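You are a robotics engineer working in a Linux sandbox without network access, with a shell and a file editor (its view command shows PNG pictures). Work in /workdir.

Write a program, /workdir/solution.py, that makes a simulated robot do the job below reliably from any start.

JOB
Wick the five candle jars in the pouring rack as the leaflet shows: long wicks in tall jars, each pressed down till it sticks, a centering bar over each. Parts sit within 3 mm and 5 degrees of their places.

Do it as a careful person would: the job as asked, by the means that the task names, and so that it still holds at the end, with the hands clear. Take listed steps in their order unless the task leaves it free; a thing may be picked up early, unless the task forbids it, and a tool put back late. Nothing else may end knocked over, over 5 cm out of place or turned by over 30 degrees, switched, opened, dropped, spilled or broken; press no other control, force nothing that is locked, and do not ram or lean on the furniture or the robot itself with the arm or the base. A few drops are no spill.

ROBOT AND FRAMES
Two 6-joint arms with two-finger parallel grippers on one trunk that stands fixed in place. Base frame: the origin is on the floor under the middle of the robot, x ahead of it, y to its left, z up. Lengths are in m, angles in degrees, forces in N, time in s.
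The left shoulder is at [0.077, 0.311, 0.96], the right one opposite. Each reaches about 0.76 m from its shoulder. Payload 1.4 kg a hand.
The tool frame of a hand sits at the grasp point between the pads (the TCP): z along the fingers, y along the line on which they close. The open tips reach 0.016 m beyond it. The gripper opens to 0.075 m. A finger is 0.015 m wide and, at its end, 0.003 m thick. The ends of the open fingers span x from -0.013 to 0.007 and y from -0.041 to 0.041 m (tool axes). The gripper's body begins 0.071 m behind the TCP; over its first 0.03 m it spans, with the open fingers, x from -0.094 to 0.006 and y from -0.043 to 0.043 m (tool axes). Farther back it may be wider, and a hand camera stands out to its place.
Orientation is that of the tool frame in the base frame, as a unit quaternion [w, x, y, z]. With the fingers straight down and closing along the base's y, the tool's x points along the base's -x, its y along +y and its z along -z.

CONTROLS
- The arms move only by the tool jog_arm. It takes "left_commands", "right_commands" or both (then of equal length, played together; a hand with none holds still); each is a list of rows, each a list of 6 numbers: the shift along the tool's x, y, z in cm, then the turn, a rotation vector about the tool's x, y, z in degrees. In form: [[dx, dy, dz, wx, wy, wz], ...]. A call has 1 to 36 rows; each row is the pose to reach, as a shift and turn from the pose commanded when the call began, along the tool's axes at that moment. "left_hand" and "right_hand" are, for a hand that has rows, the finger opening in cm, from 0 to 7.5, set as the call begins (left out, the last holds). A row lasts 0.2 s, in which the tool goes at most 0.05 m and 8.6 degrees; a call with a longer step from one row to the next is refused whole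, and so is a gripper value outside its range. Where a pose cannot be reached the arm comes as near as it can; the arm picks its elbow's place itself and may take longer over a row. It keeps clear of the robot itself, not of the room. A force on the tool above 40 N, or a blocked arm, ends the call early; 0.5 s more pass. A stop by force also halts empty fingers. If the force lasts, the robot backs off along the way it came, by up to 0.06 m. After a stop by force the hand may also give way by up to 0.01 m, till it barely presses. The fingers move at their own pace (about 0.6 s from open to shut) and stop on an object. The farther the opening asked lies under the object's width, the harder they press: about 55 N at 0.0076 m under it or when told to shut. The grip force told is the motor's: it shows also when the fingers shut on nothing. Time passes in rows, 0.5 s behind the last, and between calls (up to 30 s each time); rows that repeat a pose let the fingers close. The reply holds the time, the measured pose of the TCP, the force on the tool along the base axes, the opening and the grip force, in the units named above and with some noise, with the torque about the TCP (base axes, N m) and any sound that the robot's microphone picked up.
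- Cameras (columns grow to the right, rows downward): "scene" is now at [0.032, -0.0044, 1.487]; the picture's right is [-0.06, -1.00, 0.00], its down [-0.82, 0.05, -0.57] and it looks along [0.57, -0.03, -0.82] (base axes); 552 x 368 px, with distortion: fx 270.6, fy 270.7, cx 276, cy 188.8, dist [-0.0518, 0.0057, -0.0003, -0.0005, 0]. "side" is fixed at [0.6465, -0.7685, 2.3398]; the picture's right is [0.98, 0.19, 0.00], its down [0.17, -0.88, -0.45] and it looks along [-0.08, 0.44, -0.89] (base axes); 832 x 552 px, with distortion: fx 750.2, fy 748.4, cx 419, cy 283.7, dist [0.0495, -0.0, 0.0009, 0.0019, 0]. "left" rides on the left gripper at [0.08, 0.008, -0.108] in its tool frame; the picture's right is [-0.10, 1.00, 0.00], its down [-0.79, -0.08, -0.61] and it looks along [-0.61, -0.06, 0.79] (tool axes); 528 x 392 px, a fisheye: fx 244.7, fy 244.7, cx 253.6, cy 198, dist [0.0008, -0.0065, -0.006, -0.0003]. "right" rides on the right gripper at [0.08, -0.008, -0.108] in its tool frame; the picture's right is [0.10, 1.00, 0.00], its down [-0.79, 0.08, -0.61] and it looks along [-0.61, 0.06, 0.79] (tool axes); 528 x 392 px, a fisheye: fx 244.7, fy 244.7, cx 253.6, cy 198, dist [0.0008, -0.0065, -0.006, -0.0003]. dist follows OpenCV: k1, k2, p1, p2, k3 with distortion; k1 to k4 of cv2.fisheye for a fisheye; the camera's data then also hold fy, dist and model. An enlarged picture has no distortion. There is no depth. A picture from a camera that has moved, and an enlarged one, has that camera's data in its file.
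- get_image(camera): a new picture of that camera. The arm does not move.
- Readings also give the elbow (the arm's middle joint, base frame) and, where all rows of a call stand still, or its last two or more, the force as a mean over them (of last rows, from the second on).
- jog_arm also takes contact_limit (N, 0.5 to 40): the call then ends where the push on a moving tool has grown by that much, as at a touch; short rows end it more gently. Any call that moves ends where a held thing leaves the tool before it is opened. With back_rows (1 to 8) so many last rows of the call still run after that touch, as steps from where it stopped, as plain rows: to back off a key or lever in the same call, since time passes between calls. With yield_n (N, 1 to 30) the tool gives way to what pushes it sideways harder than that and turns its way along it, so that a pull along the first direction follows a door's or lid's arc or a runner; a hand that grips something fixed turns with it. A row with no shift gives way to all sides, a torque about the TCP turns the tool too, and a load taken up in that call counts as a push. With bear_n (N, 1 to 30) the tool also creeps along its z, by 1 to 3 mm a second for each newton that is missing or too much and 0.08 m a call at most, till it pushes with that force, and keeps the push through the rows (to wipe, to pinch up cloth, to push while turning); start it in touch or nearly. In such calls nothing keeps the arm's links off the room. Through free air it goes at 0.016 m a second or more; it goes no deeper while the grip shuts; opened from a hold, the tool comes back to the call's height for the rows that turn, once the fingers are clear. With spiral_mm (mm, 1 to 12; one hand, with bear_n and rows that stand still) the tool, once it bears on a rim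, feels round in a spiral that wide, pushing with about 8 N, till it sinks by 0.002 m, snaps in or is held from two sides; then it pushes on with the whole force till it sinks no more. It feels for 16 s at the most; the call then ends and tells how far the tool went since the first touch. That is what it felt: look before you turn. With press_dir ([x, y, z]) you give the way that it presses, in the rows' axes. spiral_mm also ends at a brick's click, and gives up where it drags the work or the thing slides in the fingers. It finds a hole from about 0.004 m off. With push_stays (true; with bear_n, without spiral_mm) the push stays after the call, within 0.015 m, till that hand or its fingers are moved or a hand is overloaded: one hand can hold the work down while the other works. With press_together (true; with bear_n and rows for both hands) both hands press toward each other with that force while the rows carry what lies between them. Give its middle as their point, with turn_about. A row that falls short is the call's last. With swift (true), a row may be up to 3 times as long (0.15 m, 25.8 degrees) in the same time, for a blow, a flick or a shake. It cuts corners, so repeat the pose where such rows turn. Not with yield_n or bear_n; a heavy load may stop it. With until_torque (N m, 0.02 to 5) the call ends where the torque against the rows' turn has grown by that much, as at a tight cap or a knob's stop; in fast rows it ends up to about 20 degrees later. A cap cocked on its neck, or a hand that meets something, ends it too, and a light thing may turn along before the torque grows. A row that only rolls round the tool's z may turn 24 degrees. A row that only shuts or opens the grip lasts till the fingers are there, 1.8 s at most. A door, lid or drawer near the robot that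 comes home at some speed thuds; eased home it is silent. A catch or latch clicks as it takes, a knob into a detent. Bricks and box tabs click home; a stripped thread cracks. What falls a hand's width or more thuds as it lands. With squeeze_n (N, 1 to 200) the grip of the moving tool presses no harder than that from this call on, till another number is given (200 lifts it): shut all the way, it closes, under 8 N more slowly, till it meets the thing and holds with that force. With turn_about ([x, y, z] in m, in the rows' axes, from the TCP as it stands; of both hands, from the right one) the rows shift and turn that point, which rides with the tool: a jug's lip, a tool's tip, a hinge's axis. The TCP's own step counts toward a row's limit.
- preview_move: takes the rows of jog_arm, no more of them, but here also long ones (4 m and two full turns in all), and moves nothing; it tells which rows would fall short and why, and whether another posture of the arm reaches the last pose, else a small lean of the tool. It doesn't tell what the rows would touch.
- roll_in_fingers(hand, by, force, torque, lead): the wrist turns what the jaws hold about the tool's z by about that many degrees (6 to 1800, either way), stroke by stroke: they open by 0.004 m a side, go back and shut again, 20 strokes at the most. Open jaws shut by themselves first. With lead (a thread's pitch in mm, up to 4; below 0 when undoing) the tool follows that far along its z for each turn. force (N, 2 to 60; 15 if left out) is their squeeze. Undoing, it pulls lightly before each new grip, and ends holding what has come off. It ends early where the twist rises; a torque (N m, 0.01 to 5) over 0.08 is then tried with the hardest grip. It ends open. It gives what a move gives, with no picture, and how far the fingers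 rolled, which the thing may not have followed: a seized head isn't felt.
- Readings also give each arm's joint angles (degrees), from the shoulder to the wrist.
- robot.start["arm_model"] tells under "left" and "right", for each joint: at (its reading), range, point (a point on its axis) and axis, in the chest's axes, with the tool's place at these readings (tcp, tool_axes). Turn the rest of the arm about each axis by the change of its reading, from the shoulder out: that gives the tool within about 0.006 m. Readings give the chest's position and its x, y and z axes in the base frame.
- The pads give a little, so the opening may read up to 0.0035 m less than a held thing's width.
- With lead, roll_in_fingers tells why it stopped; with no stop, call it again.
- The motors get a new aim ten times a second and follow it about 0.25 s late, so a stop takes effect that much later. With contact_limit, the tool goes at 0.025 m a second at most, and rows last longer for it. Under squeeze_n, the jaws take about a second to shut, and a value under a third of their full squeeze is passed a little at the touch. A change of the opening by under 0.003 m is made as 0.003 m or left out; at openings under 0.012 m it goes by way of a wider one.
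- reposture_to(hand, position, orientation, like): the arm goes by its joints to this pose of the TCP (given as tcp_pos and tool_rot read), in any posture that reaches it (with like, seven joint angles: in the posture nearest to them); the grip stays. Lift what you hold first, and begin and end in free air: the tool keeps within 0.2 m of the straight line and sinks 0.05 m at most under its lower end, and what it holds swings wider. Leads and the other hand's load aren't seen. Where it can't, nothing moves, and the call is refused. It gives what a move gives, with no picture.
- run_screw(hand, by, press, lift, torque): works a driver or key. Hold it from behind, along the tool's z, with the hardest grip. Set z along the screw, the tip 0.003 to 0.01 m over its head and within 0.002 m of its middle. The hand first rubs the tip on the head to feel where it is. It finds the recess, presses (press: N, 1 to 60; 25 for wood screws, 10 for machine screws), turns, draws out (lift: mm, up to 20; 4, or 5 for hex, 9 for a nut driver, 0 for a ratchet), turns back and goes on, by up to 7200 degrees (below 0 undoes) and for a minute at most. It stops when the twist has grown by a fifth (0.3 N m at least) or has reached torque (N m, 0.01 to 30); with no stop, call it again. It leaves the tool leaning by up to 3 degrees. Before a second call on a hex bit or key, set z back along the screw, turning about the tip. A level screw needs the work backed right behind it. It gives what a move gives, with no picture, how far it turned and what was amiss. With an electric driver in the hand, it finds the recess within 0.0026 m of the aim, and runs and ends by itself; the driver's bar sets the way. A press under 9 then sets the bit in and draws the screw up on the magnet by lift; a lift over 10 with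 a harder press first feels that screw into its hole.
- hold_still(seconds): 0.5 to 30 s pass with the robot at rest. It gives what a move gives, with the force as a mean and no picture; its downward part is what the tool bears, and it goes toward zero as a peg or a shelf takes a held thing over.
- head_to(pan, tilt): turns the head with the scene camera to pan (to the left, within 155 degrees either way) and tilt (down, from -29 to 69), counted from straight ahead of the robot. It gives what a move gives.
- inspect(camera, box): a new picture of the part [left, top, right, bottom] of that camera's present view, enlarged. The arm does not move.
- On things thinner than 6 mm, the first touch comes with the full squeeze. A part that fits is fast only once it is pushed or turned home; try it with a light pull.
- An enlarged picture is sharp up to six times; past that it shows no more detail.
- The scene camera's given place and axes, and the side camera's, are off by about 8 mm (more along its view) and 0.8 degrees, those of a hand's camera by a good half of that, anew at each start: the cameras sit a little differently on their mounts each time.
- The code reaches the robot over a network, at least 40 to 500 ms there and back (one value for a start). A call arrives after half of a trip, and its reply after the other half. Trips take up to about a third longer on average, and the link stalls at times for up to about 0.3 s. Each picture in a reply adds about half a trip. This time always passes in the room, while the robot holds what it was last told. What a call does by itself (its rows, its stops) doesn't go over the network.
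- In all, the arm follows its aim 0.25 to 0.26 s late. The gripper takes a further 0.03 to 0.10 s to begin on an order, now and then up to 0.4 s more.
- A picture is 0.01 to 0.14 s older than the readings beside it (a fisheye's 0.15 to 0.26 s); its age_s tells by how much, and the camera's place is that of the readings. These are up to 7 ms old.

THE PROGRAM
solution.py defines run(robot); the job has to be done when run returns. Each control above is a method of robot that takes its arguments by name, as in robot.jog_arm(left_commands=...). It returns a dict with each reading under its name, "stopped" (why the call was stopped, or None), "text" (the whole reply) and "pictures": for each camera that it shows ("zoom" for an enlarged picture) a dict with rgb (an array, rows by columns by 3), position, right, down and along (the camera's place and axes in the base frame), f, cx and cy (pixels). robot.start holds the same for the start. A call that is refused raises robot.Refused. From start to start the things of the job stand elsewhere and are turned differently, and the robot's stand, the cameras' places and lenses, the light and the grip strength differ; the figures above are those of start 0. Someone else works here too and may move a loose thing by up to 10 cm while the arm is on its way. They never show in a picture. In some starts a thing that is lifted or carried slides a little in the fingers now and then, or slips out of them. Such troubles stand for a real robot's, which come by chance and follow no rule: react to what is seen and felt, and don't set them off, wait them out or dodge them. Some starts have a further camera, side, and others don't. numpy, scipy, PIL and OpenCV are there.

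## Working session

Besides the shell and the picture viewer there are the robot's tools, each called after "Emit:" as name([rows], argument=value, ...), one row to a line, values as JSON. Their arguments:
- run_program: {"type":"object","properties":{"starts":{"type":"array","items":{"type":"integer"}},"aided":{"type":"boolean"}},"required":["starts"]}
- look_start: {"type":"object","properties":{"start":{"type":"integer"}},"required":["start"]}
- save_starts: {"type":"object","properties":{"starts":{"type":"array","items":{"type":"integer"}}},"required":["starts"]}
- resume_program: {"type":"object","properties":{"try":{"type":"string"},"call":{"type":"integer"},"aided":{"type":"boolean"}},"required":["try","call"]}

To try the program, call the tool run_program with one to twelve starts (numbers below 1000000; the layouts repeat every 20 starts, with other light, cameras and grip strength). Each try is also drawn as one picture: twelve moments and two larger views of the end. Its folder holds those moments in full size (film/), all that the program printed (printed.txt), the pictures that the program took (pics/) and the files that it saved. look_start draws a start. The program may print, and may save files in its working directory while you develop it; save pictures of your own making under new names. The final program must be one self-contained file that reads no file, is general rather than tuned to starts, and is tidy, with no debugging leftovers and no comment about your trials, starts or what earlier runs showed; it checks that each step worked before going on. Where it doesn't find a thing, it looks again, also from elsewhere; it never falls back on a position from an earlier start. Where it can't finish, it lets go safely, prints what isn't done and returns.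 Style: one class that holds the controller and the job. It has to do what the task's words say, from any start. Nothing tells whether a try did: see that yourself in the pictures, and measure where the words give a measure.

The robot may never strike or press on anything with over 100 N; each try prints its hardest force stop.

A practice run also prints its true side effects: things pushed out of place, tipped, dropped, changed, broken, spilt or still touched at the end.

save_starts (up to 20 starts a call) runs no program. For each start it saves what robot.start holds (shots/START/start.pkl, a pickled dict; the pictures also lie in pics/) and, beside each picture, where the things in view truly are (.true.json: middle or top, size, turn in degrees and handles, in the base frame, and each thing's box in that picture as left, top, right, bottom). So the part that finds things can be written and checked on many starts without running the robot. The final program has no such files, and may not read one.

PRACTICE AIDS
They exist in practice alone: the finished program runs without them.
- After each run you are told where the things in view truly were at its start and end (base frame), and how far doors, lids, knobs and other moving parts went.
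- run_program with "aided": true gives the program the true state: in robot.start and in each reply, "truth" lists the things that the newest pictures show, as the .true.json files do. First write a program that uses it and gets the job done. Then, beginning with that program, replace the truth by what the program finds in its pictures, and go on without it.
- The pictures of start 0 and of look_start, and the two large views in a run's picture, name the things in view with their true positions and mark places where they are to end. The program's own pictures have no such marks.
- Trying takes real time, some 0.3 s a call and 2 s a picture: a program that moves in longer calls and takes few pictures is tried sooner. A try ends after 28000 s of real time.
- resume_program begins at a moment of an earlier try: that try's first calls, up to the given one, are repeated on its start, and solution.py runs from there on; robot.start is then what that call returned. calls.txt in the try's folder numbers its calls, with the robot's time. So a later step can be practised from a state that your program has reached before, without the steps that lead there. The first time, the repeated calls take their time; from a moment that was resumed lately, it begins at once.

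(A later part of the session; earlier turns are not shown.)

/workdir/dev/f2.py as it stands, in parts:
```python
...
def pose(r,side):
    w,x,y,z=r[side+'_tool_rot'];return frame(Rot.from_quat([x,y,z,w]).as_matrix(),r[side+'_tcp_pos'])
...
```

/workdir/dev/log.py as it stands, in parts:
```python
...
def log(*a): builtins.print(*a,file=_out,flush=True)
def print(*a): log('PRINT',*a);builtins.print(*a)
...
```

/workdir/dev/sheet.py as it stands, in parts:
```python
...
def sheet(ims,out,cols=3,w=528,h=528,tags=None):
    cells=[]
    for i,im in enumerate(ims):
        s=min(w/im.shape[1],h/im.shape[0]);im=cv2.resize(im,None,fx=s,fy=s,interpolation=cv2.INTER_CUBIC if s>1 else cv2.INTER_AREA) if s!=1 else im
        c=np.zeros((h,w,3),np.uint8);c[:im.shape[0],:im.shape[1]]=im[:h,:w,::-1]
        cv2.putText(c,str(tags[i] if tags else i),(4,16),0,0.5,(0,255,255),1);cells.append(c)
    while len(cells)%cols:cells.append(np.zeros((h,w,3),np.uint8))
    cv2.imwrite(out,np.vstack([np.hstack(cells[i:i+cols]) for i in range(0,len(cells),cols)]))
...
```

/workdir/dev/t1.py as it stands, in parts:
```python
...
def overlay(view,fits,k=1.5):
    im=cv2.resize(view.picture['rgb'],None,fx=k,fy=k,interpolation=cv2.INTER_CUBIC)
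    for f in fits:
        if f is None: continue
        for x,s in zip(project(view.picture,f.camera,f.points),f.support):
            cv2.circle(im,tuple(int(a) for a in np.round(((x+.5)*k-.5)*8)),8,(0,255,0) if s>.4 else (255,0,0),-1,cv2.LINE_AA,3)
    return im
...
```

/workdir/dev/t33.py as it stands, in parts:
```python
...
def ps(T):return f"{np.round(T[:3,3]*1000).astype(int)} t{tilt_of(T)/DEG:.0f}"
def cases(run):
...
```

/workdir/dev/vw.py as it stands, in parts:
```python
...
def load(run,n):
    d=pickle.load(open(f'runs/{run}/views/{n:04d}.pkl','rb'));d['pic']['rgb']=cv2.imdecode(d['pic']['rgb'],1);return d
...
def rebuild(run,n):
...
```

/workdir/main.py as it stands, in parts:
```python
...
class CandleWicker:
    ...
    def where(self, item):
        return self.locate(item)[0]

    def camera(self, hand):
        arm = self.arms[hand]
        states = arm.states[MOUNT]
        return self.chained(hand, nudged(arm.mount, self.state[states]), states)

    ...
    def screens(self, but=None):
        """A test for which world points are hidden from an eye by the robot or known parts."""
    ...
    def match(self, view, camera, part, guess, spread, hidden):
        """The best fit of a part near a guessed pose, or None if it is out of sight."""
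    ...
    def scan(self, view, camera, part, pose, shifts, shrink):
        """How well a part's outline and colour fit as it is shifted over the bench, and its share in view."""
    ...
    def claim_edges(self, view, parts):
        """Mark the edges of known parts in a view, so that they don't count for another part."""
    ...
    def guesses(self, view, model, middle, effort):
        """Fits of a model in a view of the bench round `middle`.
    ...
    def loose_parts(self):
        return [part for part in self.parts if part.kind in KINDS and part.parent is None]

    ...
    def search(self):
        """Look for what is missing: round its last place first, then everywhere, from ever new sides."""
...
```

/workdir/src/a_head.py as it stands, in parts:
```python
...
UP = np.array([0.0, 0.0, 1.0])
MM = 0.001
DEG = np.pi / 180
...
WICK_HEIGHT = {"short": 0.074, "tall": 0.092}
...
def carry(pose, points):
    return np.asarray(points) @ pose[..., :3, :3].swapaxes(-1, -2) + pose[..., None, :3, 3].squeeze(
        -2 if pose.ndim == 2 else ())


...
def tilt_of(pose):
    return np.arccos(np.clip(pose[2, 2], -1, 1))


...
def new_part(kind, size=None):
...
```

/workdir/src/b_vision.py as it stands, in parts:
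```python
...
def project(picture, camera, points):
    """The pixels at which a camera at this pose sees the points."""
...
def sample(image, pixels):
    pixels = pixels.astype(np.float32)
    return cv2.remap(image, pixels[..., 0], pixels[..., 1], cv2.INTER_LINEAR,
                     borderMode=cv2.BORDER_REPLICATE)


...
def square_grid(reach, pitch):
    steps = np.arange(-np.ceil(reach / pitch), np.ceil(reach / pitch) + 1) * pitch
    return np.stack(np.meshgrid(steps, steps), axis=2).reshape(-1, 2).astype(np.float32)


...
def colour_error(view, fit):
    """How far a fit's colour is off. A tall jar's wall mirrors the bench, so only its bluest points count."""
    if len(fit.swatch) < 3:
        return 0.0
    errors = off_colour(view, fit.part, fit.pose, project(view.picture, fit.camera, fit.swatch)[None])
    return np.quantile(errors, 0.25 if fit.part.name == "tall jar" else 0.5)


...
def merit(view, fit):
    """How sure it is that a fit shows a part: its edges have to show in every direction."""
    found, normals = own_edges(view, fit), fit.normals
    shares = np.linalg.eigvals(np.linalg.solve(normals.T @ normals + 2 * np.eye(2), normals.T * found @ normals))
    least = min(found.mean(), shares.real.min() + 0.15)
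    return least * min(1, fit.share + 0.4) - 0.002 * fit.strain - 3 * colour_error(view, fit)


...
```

```bash
cd /workdir; export OMP_NUM_THREADS=1; cat > dev/t35.py <<'EOF'
from t33 import *
ims=[]
for run,n,xy in (('016_start10',35,(299,12)),('016_start13',34,(286,171)),('016_start15',34,(315,17)),('016_start8',32,(447,57)),('016_start9',36,(299,120)),('017_start64',33,(349,223)),('017_start92',34,(302,2)),('017_start50',29,(297,-42)),('020_start848',60,(448,3)),('020_start848',96,(448,3))):
    cs,first=cases(run);wt,_,_=rebuild(run,first);p0=min(wt.loose_parts(),key=lambda p:np.linalg.norm(wt.where(p)[:2,3]*1000-xy));T=wt.where(p0)
    w,v,d=rebuild(run,n);cam=w.camera(v.hand)[0];w.claim_edges(v,w.parts);p=new_part('wick',p0.size)
    eff,closes=[c[1:] for c in cs if c[0]==n][0]
    sp=np.diag([2*MM]*2+[MM]+[.5*DEG]*3)**2
    ft=w.match(v,cam,p,T,sp,w.screens())
    print(run,n,ps(T),f'true: wide q{ft.quality:.2f} m{merit(v,ft):.2f} v{ft.share:.2f} col{colour_error(v,ft):.2f} f{v.picture["f"]:.0f} grain {v.grain:.3f} scan',w.scan(v,cam,p,ft.pose,square_grid(.001,.001),1)[0].max().round(2),ps(ft.pose))
    fits=w.guesses(v,p,d['note'],0);fits.sort(key=lambda f:-merit(v,f));near=[f for f in fits if np.linalg.norm(f.pose[:3,3]-T[:3,3])<.02]
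    for f in near[:3]:print(f'    q{f.quality:.2f} s{f.strain:.0f} m{merit(v,f):.2f} col{colour_error(v,f):.2f} {ps(f.pose)}')
    im=overlay(v,[],3);c=(project(v.picture,cam,carry(T,UP*.03))*3).astype(int);im=np.pad(im,((200,200),(200,200),(0,0)));ims.append(im[c[1]:c[1]+400,c[0]:c[0]+400].copy())
sheet(ims,'v/b.png',5,380,380)
EOF
python dev/t35.py
```

```text
016_start10 35 [299  12 750] t0 true: wide q0.38 m0.31 v1.00 col0.00 f268 grain 0.035 scan 0.37 [298  13 750] t1
    q0.39 s10 m0.30 col0.00 [298  14 751] t2
016_start13 34 [286 171 750] t0 true: wide q0.65 m0.65 v1.00 col0.00 f262 grain 0.042 scan 0.55 [286 171 750] t0
    q0.67 s11 m0.65 col0.00 [285 171 751] t0
016_start15 34 [315  17 750] t0 true: wide q0.55 m0.42 v1.00 col0.00 f256 grain 0.044 scan 0.41 [313  16 750] t1
    q0.53 s2 m0.41 col0.00 [312  15 750] t1
016_start8 32 [447  57 750] t0 true: wide q0.59 m-1.76 v1.00 col0.77 f350 grain 0.021 scan 0.1 [449  56 750] t0
016_start9 36 [299 120 750] t0 true: wide q0.48 m0.35 v1.00 col0.00 f265 grain 0.038 scan 0.34 [297 118 750] t1
    q0.49 s2 m0.38 col0.00 [297 118 750] t1
017_start64 33 [349 223 750] t0 true: wide q0.67 m0.67 v1.00 col0.00 f283 grain 0.036 scan 0.6 [350 222 750] t0
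    q0.41 s7 m-0.13 col0.17 [339 234 750] t1
017_start92 34 [302   2 750] t0 true: wide q0.66 m0.26 v0.90 col0.00 f264 grain 0.031 scan 0.23 [304   4 750] t1
    q0.66 s3 m0.24 col0.00 [304   4 750] t1
017_start50 29 [297 -42 750] t0 true: wide q0.51 m0.51 v1.00 col0.00 f253 grain 0.028 scan 0.42 [297 -41 750] t0
    q0.52 s3 m0.51 col0.00 [297 -40 749] t1
020_start848 60 [448   3 750] t0 true: wide q0.73 m0.31 v0.89 col0.00 f258 grain 0.037 scan 0.28 [446   7 750] t0
    q0.77 s3 m0.30 col0.00 [446   8 749] t1
020_start848 96 [448   3 750] t0 true: wide q0.56 m0.20 v0.85 col0.00 f249 grain 0.037 scan 0.22 [447   2 751] t0
    q0.56 s1 m0.21 col0.00 [447   2 750] t1
```

View /workdir/v/b.png

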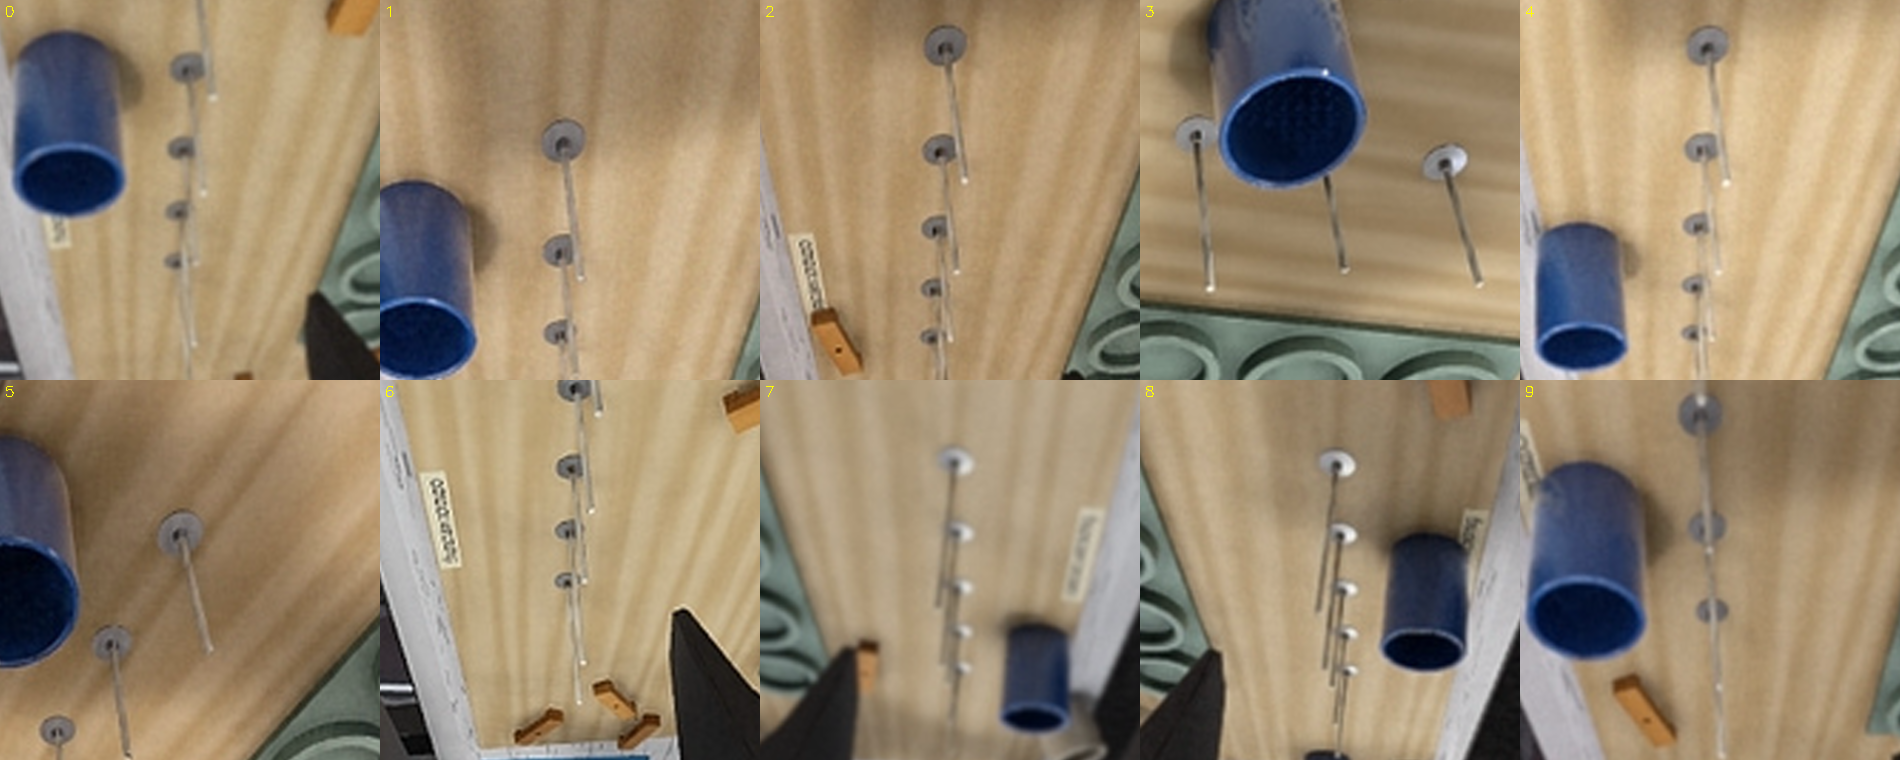

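```bash
cd /workdir; export OMP_NUM_THREADS=1; for r in 017_start33 017_start50 020_start750 016_start10 019_start411 019_start474; do echo == $r; grep -n -E 'ENTER .*wick .* t(8|9|10)[0-9]\.' -B1 runs/$r/out.txt | cut -c1-120 | head -6; done; sed -n '/ENTER .*wick .* t\(8\|9\)[0-9]\./,$p' runs/020_start750/out.txt | grep -E '^(FILL|FAILURE|PRINT|  PLAN|  LOSE|  VERIFY|  FORGET|  CHANGED|  SEARCH_PATCH|    ENTER)|wick: .* t(7|8|9|10)[0-9]\.' | cut -c1-170 | head -50
```

```text
== 017_start33
299-    view 69 left f1014 grain 0.010 call 118
300:    ENTER short wick 0.56 (216.8 -23.2 758.8) t93.5 y89.4
== 017_start50
239-    view 56 right f1261 grain 0.008 call 93
240:    ENTER short wick 0.53 (227.9 -74.0 755.0) t84.3 y-92.4
== 020_start750
274-    view 67 right f1255 grain 0.014 call 106
275:    ENTER short wick 0.64 (227.3 -75.0 753.1) t84.7 y-92.2
== 016_start10
395-    view 76 right f987 grain 0.009 call 125
396:    ENTER tall wick 0.62 (224.5 -71.8 764.7) t96.6 y88.2
== 019_start411
294-    view 62 right f987 grain 0.014 call 110
295:    ENTER tall wick 0.55 (220.1 -21.8 758.1) t90.8 y90.3
== 019_start474
261-    view 66 right f938 grain 0.008 call 103
262:    ENTER short wick 0.56 (290.4 -28.7 757.9) t96.2 y87.6
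    ENTER short wick 0.64 (227.3 -75.0 753.1) t84.7 y-92.2
  VERIFY short wick [793s t269]
      short wick: True q0.60/s18/v0.58 q0.61/s6/v0.83 q0.38/s11/v0.74 d (-2.5 2.8 -7.9) (3.8 -0.1 -0.6) now (224.8 -72.2 745.2) t80.9 y-92.3
FILL jar 0 [811s t295]
  PLAN left short jar at (514.4 273.9 750.0) t0.0 y22.9 cost 1.9 width 50 tool (513.7 268.4 790.5) head83 lean-40 side-0  1s
FAILURE ('jar', 0) RuntimeError('the short jar slipped out of the left hand') check_grip:1242 < follow:1208 < run_legs:1379 < travel:1357 < bring:2028 < insert:2175 < fil
PRINT the short jar slipped out of the left hand
  LOSE short jar [847s t327]
  FORGET short jar [847s t327]
  SEARCH_PATCH (511.9 275.2 750.0) ['short jar'] 1 [853s]
    ENTER short jar 0.85 (509.9 275.3 750.0) t0.1 y-102.3
FILL jar 0 [877s t341]
  PLAN left short jar at (509.9 275.3 750.0) t0.1 y-102.3 cost 2.2 width 50 tool (508.7 269.9 790.5) head78 lean-40 side-0  0s
PRINT the short jar is in place at ring 1
FILL jar 2 [1142s t482]
  PLAN left short jar at (230.2 348.5 749.9) t0.3 y58.2 cost 0.3 width 50 tool (228.2 345.2 788.2) head58 lean5 side0  0s
PRINT the short jar is in place at ring 3
FILL jar 4 [1269s t564]
  PLAN left short jar at (210.4 190.6 749.1) t21.7 y-0.7 cost 0.8 width 50 tool (195.3 190.7 785.7) head13 lean19 side-5  0s
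PRINT the short jar is in place at ring 5
FILL jar 1 [1355s t614]
  PLAN left tall jar at (448.8 366.4 745.5) t16.3 y-94.5 cost 0.4 width 50 tool (448.7 376.1 798.3) head86 lean-14 side-1  0s
PRINT the tall jar is in place at ring 2
FILL jar 3 [1532s t714]
  PLAN left tall jar at (239.7 69.8 749.8) t0.1 y72.8 cost 0.0 width 50 tool (235.9 70.9 805.8) head-17 lean0 side0  1s
PRINT the tall jar is in place at ring 4
FILL wick 0 [1645s t787]
  PLAN right short wick at (297.6 11.7 750.0) t0.1 y-131.0 cost 0.2 width 3 tool (300.4 11.2 818.5) head169 lean10 side0  2s
PRINT the short wick is in place at ring 1
FILL wick 2 [1764s t861]
  PLAN right short wick at (297.9 66.7 750.1) t0.0 y8.2 cost 0.2 width 3 tool (295.1 67.0 818.7) head-7 lean10 side-0  2s
PRINT the short wick is in place at ring 3
FILL wick 4 [1879s t927]
  PLAN left short wick at (298.1 121.7 750.1) t0.0 y30.6 cost 0.2 width 3 tool (297.4 119.1 818.7) head76 lean10 side0  1s
PRINT the short wick is in place at ring 5
FILL wick 1 [1995s t998]
  PLAN right tall wick at (297.0 -98.1 750.2) t0.1 y-159.3 cost 0.1 width 3 tool (299.2 -100.0 836.8) head141 lean10 side-0  1s
PRINT the tall wick is in place at ring 2
FILL wick 3 [2128s t1069]
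  PLAN left tall wick at (297.3 -43.3 750.0) t0.0 y127.1 cost 0.2 width 3 tool (295.9 -45.1 836.7) head52 lean15 side0  1s
PRINT the tall wick is in place at ring 4
FILL bar 0 [2256s t1140]
  PLAN right bar at (360.9 -318.5 749.9) t0.1 y89.6 cost 0.4 width 66 tool (358.9 -318.5 768.9) head-0 lean-0 side-0  2s
PRINT the bar is in place at ring 1
FILL bar 2 [2375s t1212]
  PLAN right bar at (371.4 121.4 750.2) t0.1 y78.3 cost 0.7 width 66 tool (373.3 121.0 769.2) head168 lean0 side0  1s
PRINT the bar is in place at ring 3
FILL bar 4 [2502s t1287]
  PLAN right bar at (499.8 -350.6 750.2) t0.0 y116.1 cost 1.9 width 66 tool (493.3 -353.8 769.5) head26 lean-30 side-0  1s
FAILURE ('bar', 4) RuntimeError('there is no free way for the right hand') run_legs:1370 < travel:1357 < bring:2028 < insert:2175 < fill:2226 < work:2321
```

```bash
cd /workdir; export OMP_NUM_THREADS=1; cat > dev/t36.py <<'EOF'
from vw import *
ims=[]
for run,n in (('017_start33',69),('017_start50',56),('020_start750',67),('016_start10',76),('019_start411',62),('019_start474',66)):
    d=load(run,n);ims.append(overlay(SimpleNamespace(picture=d['pic']),[f for _,_,f in d['fits']],1.5))
sheet(ims,'v/c.png',3,500,500)
EOF
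python dev/t36.py; sed -n '/ENTER short wick 0.64 (227/,/^FILL jar 0/p' runs/020_start750/out.txt | cut -c1-170; sed -n '/^FILL bar 4/,/^PRINT the bar is in place/p' runs/020_start750/out.txt | cut -c1-190 | head -70
```

```text
    ENTER short wick 0.64 (227.3 -75.0 753.1) t84.7 y-92.2
  VERIFY short wick [793s t269]
  TRAVEL right (208.5 -92.8 951.2) head60 lean-10 side0 [793s t269]
    jog right n18  t286 at (208.9 -93.2 951.2) lag (0.5 -0.4 -0.2) (-0.2 0.3 0.3) F (1.0 1.3 0.1) w 0.0749 
    view 68 right f596 grain 0.023 call 108
  look_over right (227.3 -75.0 750.0) 
  TRAVEL left (234.6 -20.3 944.2) head-105 lean-20 side0 [798s t286]
  PARK right [798s t286]
    jog right n17  t291 at (290.9 -438.9 970.5) lag (1.0 1.2 0.7) (-0.1 -0.4 0.3) F (0.2 -0.3 0.9) w 0.0749 
    jog left n18  t295 at (233.4 -18.1 943.4) lag (-1.5 2.2 -1.0) (0.3 -0.2 0.2) F (-0.3 2.5 -0.1) w 0.0749 
    view 69 left f615 grain 0.020 call 111
  look_over left (227.3 -75.0 750.0) 
      short wick: True q0.60/s18/v0.58 q0.61/s6/v0.83 q0.38/s11/v0.74 d (-2.5 2.8 -7.9) (3.8 -0.1 -0.6) now (224.8 -72.2 745.2) t80.9 y-92.3
    view 70 left f1022 grain 0.013 call 112
      reconsider short wick (224.8 -72.2 745.2) t80.9 y-92.3 ['20/0.64', '23/0.67']
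  CHECK_WAY_UP short wick [811s t295]
FILL jar 0 [811s t295]
FILL bar 4 [2502s t1287]
  PLAN right bar at (499.8 -350.6 750.2) t0.0 y116.1 cost 1.9 width 66 tool (493.3 -353.8 769.5) head26 lean-30 side-0  1s
  PICK  [2502s t1287]
  TRAVEL right (493.3 -353.8 814.5) head26 lean-30 side-0 [2502s t1287]
    jog right n4  t1291 at (469.9 -8.2 939.5) lag (30.9 26.3 10.9) (7.0 -8.5 -0.1) F (-8.2 -6.8 -5.0) w 0.0749 
    jog right n16  t1292 at (464.7 -17.8 930.4) lag (-37.1 357.1 -9.1) (-26.3 8.9 57.8) F (-7.2 -6.3 -6.6) w 0.0749 
    jog right n15  t1296 at (451.0 -386.1 861.0) lag (-41.8 -33.7 42.8) (-7.1 7.6 0.2) F (-0.2 1.0 0.6) w 0.0749 
    view 221 right f1423 grain 0.016 call 757
      reconsider bar (499.8 -350.6 750.2) t0.0 y116.1 ['75/0.94', '29/0.52', '47/0.62', '23/0.57']
      bar: True q0.89/s7/v1.00 d (-0.0 -0.1 -0.0) (0.0 -0.0 -0.0) now (499.8 -350.7 750.2) t0.0 y116.0
    jog right n7  t1298 at (487.5 -359.2 794.8) lag (-5.6 -5.4 2.7) (-0.6 0.4 0.1) F (0.2 -0.3 1.5) w 0.0749 
      err (-5.7 -5.3 2.9) (-0.5 0.4 0.1) push trim (0.0 0.0 0.0)
    jog right n1  t1299 at (488.7 -352.8 789.9) lag (-9.0 -3.1 -0.5) (-0.3 1.3 0.2) F (-2.7 0.4 0.0) w 0.0749 
      err (-4.5 1.1 -2.0) (-0.0 1.0 0.1) push trim (4.6 4.3 -2.0)
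    jog right n1  t1300 at (492.7 -353.8 789.1) lag (-8.4 -3.3 -1.0) (-0.4 1.1 0.3) F (-1.8 1.2 0.9) w 0.0749 
      err (-0.5 0.1 -2.8) (-0.1 0.3 0.2) push trim (8.0 3.4 -2.0)
    view 222 right f976 grain 0.020 call 761
      bar: True q0.89/s10/v1.00 d (-0.0 0.1 -0.0) (0.0 -0.0 0.0) now (499.8 -350.6 750.2) t0.1 y116.0
    jog right n2  t1302 at (495.9 -354.3 769.6) lag (-5.3 -3.9 2.4) (-0.5 0.5 0.3) F (0.7 0.0 2.3) w 0.0749 
      err (2.7 -0.4 0.2) (-0.2 -0.3 0.1) push trim (8.0 3.4 -2.0)
    jog right n1  t1302 at (492.9 -354.3 767.8) lag (-6.1 -4.2 0.5) (-0.5 0.8 0.3) F (3.2 -1.0 -0.9) w 0.0749 
      err (-0.3 -0.4 -1.6) (-0.1 -0.0 0.1) push trim (5.8 3.8 -2.0)
    view 223 right f946 grain 0.023 call 764
      bar: True q0.85/s9/v1.00 d (0.0 -0.0 -0.0) (0.0 -0.0 0.0) now (499.8 -350.6 750.1) t0.1 y116.0
    jog right n1  t1304 at (492.3 -354.2 767.6) lag (-6.8 -4.2 0.3) (-0.5 0.8 0.1) F (0.7 -0.6 -0.1) w 0.0749 
      err (-1.0 -0.4 -1.7) (-0.2 -0.0 0.0) push trim (5.8 3.8 -2.0)
    jog right n1  t1304 at (492.3 -354.0 767.7) lag (-7.3 -4.1 -0.9) (-0.5 0.8 0.1) F (-0.5 0.5 -0.4) w 0.0749 
      err (-1.0 -0.2 -1.6) (-0.2 -0.0 0.0) push trim (6.3 3.9 -0.8)
    jog right n1  t1305 at (492.2 -354.0 767.8) lag (-7.8 -4.1 -1.9) (-0.5 0.9 0.1) F (-0.9 0.1 0.0) w 0.0749 
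      err (-1.1 -0.1 -1.6) (-0.2 0.1 0.0) push trim (6.8 4.0 0.3)
    jog right n1  t1306 at (492.9 -353.9 768.6) lag (-7.6 -4.1 -2.0) (-0.5 0.9 0.1) F (0.4 -0.4 -0.5) w 0.0749 
      err (-0.4 -0.0 -0.7) (-0.2 0.1 0.0) push trim (7.2 4.1 1.2)
    jog right n1 {'right_hand': 0, 'squeeze_n': 40} t1307 at (493.2 -353.5 768.9) lag (-7.3 -3.7 -1.8) (-0.4 1.1 0.2) F (-0.1 -0.7 0.1) w 0.0652 
  -> pick True
  INSERT right 4 [2520s t1307]
  LIFT right [2520s t1307]
    jog right n3  t1309 at (491.8 -352.6 788.8) lag (-8.5 -3.3 -5.2) (-0.1 1.1 0.1) F (-0.6 -0.2 -1.1) w 0.0652 
      err (-1.4 0.8 -5.1) (0.2 0.3 -0.1) push trim (7.2 4.1 0.0)
    view 224 right f937 grain 0.020 call 771
      bar: True q0.88/s0/v0.87 d (-0.1 0.4 0.2) (0.3 -0.5 0.2) now (498.8 -349.4 770.1) t0.6 y116.3
  BRING bar rise -50.6 0.0500 [2523s t1309]
  TRAVEL right (439.2 118.5 869.4) head89 lean-29 side0 [2523s t1309]
FAILURE ('bar', 4) RuntimeError('there is no free way for the right hand') run_legs:1370 < travel:1357 < bring:2028 < insert:2175 < fill:2226 < work:2321
PRINT there is no free way for the right hand
CHECKPOINT 771 call 771
  EMPTY_HAND right [2523s t1309]
  LIFT right [2523s t1309]
    jog right n3  t1311 at (491.8 -352.1 808.3) lag (-7.7 -3.5 -5.5) (-0.2 1.2 0.1) F (0.4 -0.7 -1.0) w 0.0652 
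      err (-0.5 0.6 -5.3) (0.1 0.4 -0.0) push trim (7.2 4.1 0.0)
    view 225 right f946 grain 0.019 call 773
      bar: True q0.90/s0/v0.87 d (-0.0 0.0 0.0) (0.0 -0.2 -0.1) now (498.4 -348.9 789.7) t0.6 y116.2
  PUT_DOWN right (318.5 32.2 750.0) t0.0 y0.0 [2527s t1311]
  BRING bar rise 39.7 0.0200 [2527s t1311]
  TRAVEL right (318.5 25.2 788.6) head90 lean-29 side-0 [2527s t1311]
  PARK left [2528s t1311]
    jog left n18  t1316 at (288.3 439.4 971.1) lag (-0.9 -0.2 1.0) (0.2 -0.2 0.2) F (-3.3 -2.4 -2.2) w 0.0749 
    jog right n5  t1318 at (488.0 -352.6 891.6) lag (-4.0 -0.6 -2.4) (-0.1 1.0 0.2) F (1.0 -0.2 -2.0) w 0.0652 
    jog right n19  t1322 at (318.7 22.3 893.6) lag (0.4 -3.2 -0.1) (-0.3 0.3 -0.3) F (-2.0 -1.4 -0.4) w 0.0652 
    jog right n6  t1324 at (318.3 24.8 793.0) lag (-0.2 -0.5 4.5) (0.2 -0.1 -0.1) F (0.0 -0.4 1.0) w 0.0652 
    view 226 right f946 grain 0.018 call 778
      bar: True q0.93/s0/v0.87 d (0.0 0.1 -0.0) (0.1 0.0 0.1) now (319.1 32.0 774.3) t0.1 y179.9
  SINK bar rise 20.0 0.0080 0.0060 0.0020 [2545s t1324]
    jog right n3  t1326 at (318.2 24.7 786.0) lag (-0.2 -0.5 3.5) (0.1 -0.1 -0.1) F (1.0 0.2 1.2) w 0.0652 
      err (-0.2 -0.4 3.4) (0.1 -0.1 -0.1) push trim (0.0 0.0 0.0)
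    jog right n3  t1327 at (317.8 24.8 780.3) lag (-0.7 -0.6 3.7) (0.2 0.0 -0.1) F (-0.2 -0.1 0.3) w 0.0652 
      err (-0.6 -0.3 3.6) (0.1 0.0 -0.0) push trim (0.1 0.2 0.0)
    jog right n2  t1328 at (318.3 24.7 776.3) lag (-0.5 -0.9 3.3) (0.1 0.1 -0.1) F (-0.1 -0.3 1.5) w 0.0652 
      err (-0.1 -0.5 3.4) (0.0 0.2 -0.1) push trim (0.4 0.3 0.0)
  -> sink True risen 7.7
  SINK bar rise 4.3 -0.0150 0.0040 [2549s t1328]
```

View /workdir/v/c.png

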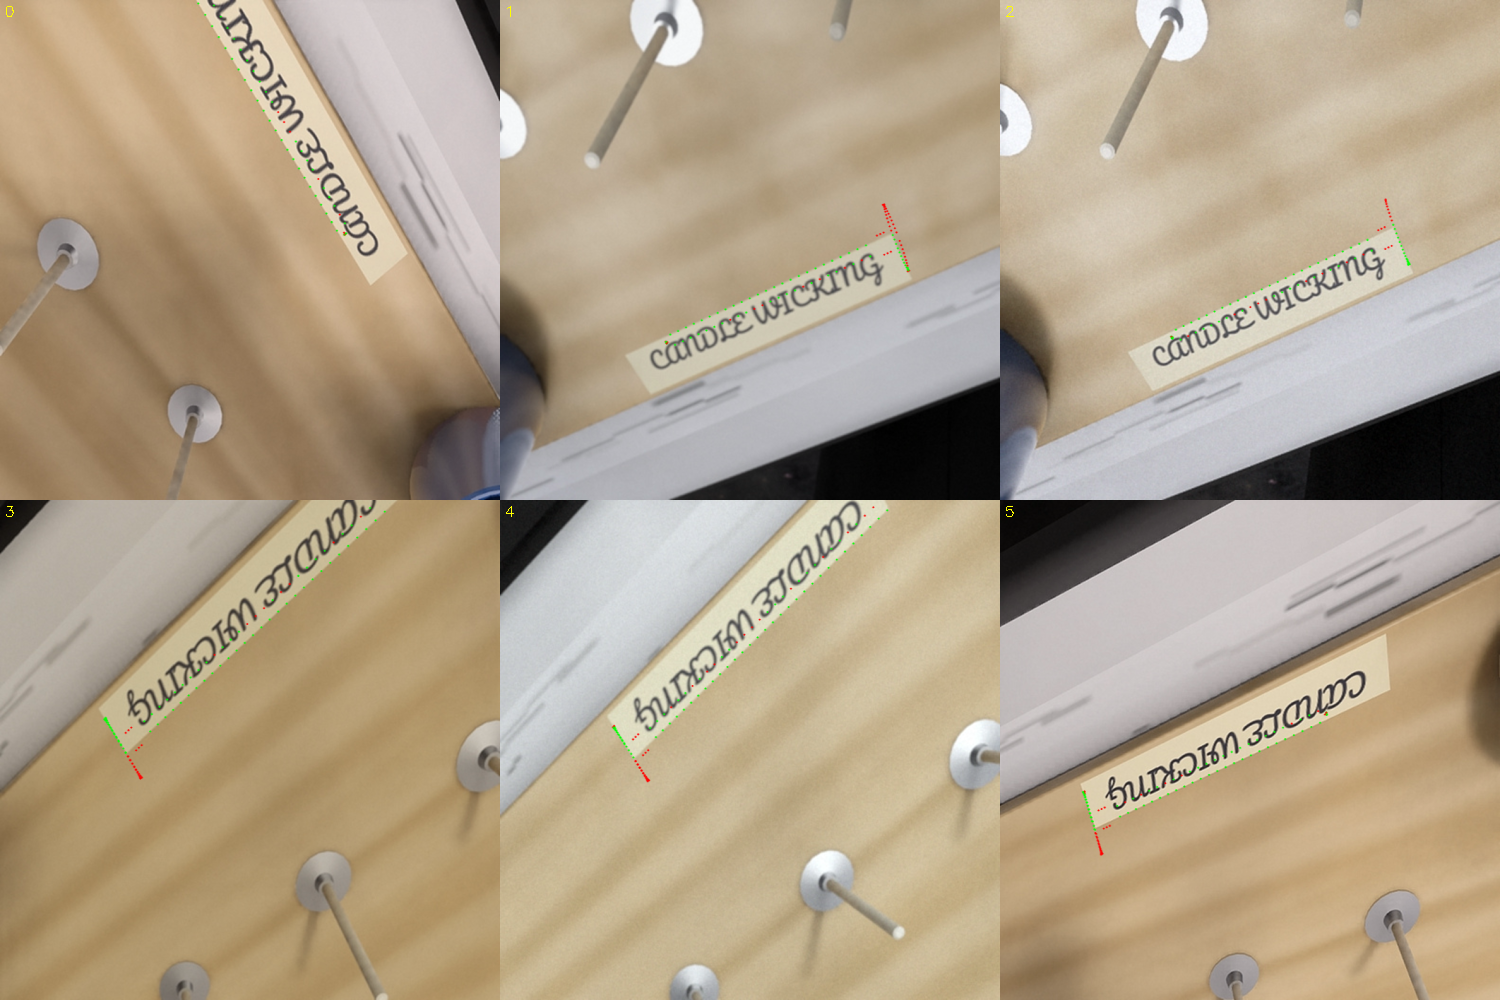

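```bash
cd /workdir; cat src/g_plan.py | head -120
```

```text
    # ------------------------------------------------------------ planning

    def rate_holds(self, hand, part, pose, tools, opening, rise, obstacles):
        """For each grip: the cost of holding the part with it at `pose`, and the tool's pose."""
        options = (pose @ symmetries(part))[None] @ tools[:, None]
        flat = options.reshape(-1, 4, 4)
        cost = np.full(len(flat), np.inf)
        index = np.nonzero(flat[:, 2, 2] < -np.cos(75 * DEG))[0]
        room = np.minimum(self.joints_for(hand, flat[index])[1],
                          self.joints_for(hand, shifted(flat[index], UP * rise))[1])
        held = part.parent in HANDS     # then its grip may have turned out a little unlike the plan
        grace, fine = 2 * MM * held, room > 2.5 * DEG * (not held)
        index, room = index[fine], room[fine]
        corners = hand_corners(opening)
        above, around = self.room_gaps(carry(flat[index], corners), pose[0, 3])
        tips = corners[:, 2] > 0
        gap = np.minimum(above[:, ~tips].min(1), around.min(1))
        fine = (above[:, tips].min(1) > 1.2 * MM - 2 * grace) & (gap > 3 * MM - grace)
        index, room = index[fine], room[fine]
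        gap = np.minimum(gap[fine], hand_gaps(flat[index], opening, obstacles, 0.016))
        arm, lean = self.arms[hand], np.arccos(-flat[index, 2, 2].clip(-1, 1))
        unseen = hidden_by_stand((flat[index] @ arm.mount)[:, :3, 3], pose[:3, 3] - [0.015, 0, 0])
        across = np.abs(np.arctan2(*(pose[:3, 3] - arm.points[0])[1::-1]))
        cost[index] = np.where(gap > 2.5 * MM - grace, 0, np.inf) + (
            2 * np.maximum(1 - room / (12 * DEG), 0) ** 2 + 5 * np.maximum(1 - gap / 0.016, 0) ** 3
            + (lean / (50 * DEG)) ** 2 + 2 * unseen + max(across / DEG - 60, 0) / 8)
        for side, tool in self.mishaps:
            change = np.abs(flat - tool)[:, :3]
            cost += 1.5 * (side == hand) * (change[..., :3].max((1, 2)) < 0.4) * (change[..., 3].max(1) < 0.03)
        cost = cost.reshape(options.shape[:2])
        best = cost.argmin(1)
        return cost.min(1), options[np.arange(len(best)), best]

    def holds(self, part, pose, rise, without=None):
        """For each hand and kind of grip, the costs and tool poses of `rate_holds`."""
        obstacles = self.obstacles(but=[part, without])
        return {(hand, number): self.rate_holds(hand, part, pose, way.tools, way.width + OPEN_BY,
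                                                rise, obstacles)
                for hand in HANDS for number, way in enumerate(part.grips)}

    @staticmethod
    def best_move(part, first, second):
        """The cheapest way to take a part with one of the first holds to one of the second."""
        (hand, number), total = min(((key, first[key][0] + second[key][0] + part.grips[key[1]].cost)
                                     for key in first), key=lambda option: option[1].min())
        best = total.argmin()
        return SimpleNamespace(part=part, cost=total[best], hand=hand, width=part.grips[number].width,
                               tool=first[hand, number][1][best], stop=None)

    def free_spots(self, part, count):
        """Places on the board with room to put a part down, the handiest first."""
        grid = np.array(list(itertools.product(np.linspace(-1, 1, 12), np.linspace(-1, 1, 30), [0])))
        spots = carry(self.where(self.board), grid * (np.r_[BOARD_HALF, 0] - 0.04))
        others = self.obstacles(but=[part, self.board])
        room = cKDTree(others[:, :2]).query(spots[:, :2])[0] - np.abs(part.skin[:, :2]).max()
        reach = np.max([np.linalg.norm((spots - arm.points[0])[:, :2], axis=1)
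                        for arm in self.arms.values()], axis=0)
        score = np.minimum(room, 0.045) - 0.25 * np.maximum(reach - 0.45, 0)
        chosen = []
        for spot in spots[np.argsort(-score)][room[np.argsort(-score)] > 0.012]:
            if len(chosen) < count and all(np.linalg.norm(spot - other) > 0.045 for other in chosen):
                chosen.append(spot)
        return chosen

    def laid_down(self, part, attitude):
        """Poses in which a part could be put down on the board, turned as `attitude`."""
        upright = attitude[2, 2] > 0.999
        yaws = [0] if upright and part.round else np.arange(0, 180 if upright else 360, 22.5) * DEG
        return [resting(part, turn(UP * yaw) @ attitude, spot) for spot in self.free_spots(part, 5) for yaw in yaws]

    def plan_stop(self, part, there=None):
        """The cheapest move of a part to a free place on the board, on its way to one of the holds `there`.

        It is put down upright if it can be. Else it is put down less far turned, at a place
        from which it can be turned on; a bar may be let go a little early, to tip the rest of the way.
        """
        here, best = self.holds(part, self.where(part), PICK_RISE), None
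        for roll in ROLLS[part.kind]:
            further = roll - tilt_of(self.where(part)) / DEG
            if further > 45 or (best is not None and np.isfinite(best.cost)):
                break
            onward = {}
            for short in (0, 15) if part.kind == "bar" and further < -45 else (0,):
                for stop in self.laid_down(part, turn([(roll + short) * DEG, 0, 0])):
                    halfway = self.holds(part, stop, PICK_RISE)
                    after = self.holds(part, settled(part, stop), PICK_RISE) if short else halfway
                    rest = STOP_COST + short / 15 + (self.best_move(part, after, there).cost if there else 0)
                    move = self.best_move(part, here, halfway)
                    move.cost, move.stop = move.cost + rest, stop
                    best = move if best is None or move.cost < best.cost else best
                    for key, (cost, _) in halfway.items():
                        onward[key] = (np.minimum(onward.get(key, [np.inf])[0], cost + rest), None)
            there = onward
        return best

    def plan_move(self, kind, station):
        """The next move that brings a part to a station: straight there, or to the board first.

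        If there is none, the move takes another part out of the way.
        """
        goal, rise = self.place_of(kind, station), self.way_in(kind, station) + 0.02
        parts, strays = self.spares(kind, station), self.strays(station)
        for stray in strays:
            if len(strays) == 1 and any(stray is part for part in parts):
                parts = strays
            elif np.isfinite((move := self.plan_stop(stray)).cost):
                return move
        ends = [self.holds(part, goal, rise) for part in parts]
        moves = [self.best_move(part, self.holds(part, self.where(part), PICK_RISE), there)
                 for part, there in zip(parts, ends)]
        reachable = any(np.isfinite(cost).any() for cost, _ in ends[0].values())
        for part, there in zip(parts, ends):
            if reachable and min(move.cost for move in moves) > STOP_COST + 1 + 2 * (len(moves) > len(parts)):
                moves.append(self.plan_stop(part, there))
        best = min(moves, key=lambda move: move.cost)
        if np.isfinite(best.cost):
            return best
        for part in parts:
            for other in self.blockers(part, *((self.where(part), PICK_RISE) if reachable else (goal, rise))):
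```

```bash
cd /workdir; export OMP_NUM_THREADS=1; cat > dev/t37.py <<'EOF'
from vw import *
import glob,re
for r in sorted(glob.glob('runs/0*_start*')):
    run=r[5:]
    try:lines=open(r+'/out.txt').read().split('\n')
    except OSError:continue
    last=None;ns=[]
    for l in lines:
        if m:=re.match(r'    view (\d+)',l):last=int(m[1])
        if re.search(r'(ENTER \w+ wick|wick: True).* t(8|9|10)\d\.\d y',l) and last not in ns:ns.append(last)
    out=[]
    for n in ns[:7]:
        try:d=load(run,n)
        except OSError:continue
        fs=[(k,s,f) for k,s,f in d['fits'] if k=='wick' and tilt_of(f.pose)>1.2]
        if not fs:continue
        k,s,f=max(fs,key=lambda x:x[2].quality);pic=d['pic']
        im=cv2.GaussianBlur(np.log(pic['rgb'].astype(np.float32)+20),(0,0),.8)
        cord=np.ones((int(pic['f']/70)*2+3,)*2)
        ink=cv2.dilate(cv2.morphologyEx(im[...,2],cv2.MORPH_BLACKHAT,cord),cord)
        px=project(pic,f.camera,carry(f.pose,np.outer(np.linspace(.015,WICK_HEIGHT[s]-.005,8),UP)))
        out.append(f"{np.median(sample(ink,px[None])):.2f}(f{pic['f']:.0f} x{f.pose[0,3]*1000:.0f})")
    if out:print(run,*out)
EOF
python dev/t37.py
```

```text
012_start0 0.61(f1102 x306)
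014_start11 0.98(f1250 x572) 0.86(f944 x202)
015_start10 0.84(f1021 x228) 0.62(f843 x307) 0.23(f271 x307) 0.28(f343 x307) 0.26(f347 x307) 0.27(f341 x307) 0.67(f1423 x303)
016_start10 0.83(f987 x225)
016_start13 0.89(f987 x216)
017_start33 0.85(f1014 x217) 0.56(f556 x217)
017_start50 0.66(f1261 x228)
019_start411 0.74(f987 x220)
019_start474 1.07(f938 x291) 0.36(f561 x290)
020_start750 0.73(f1255 x227) 0.97(f615 x225)
```

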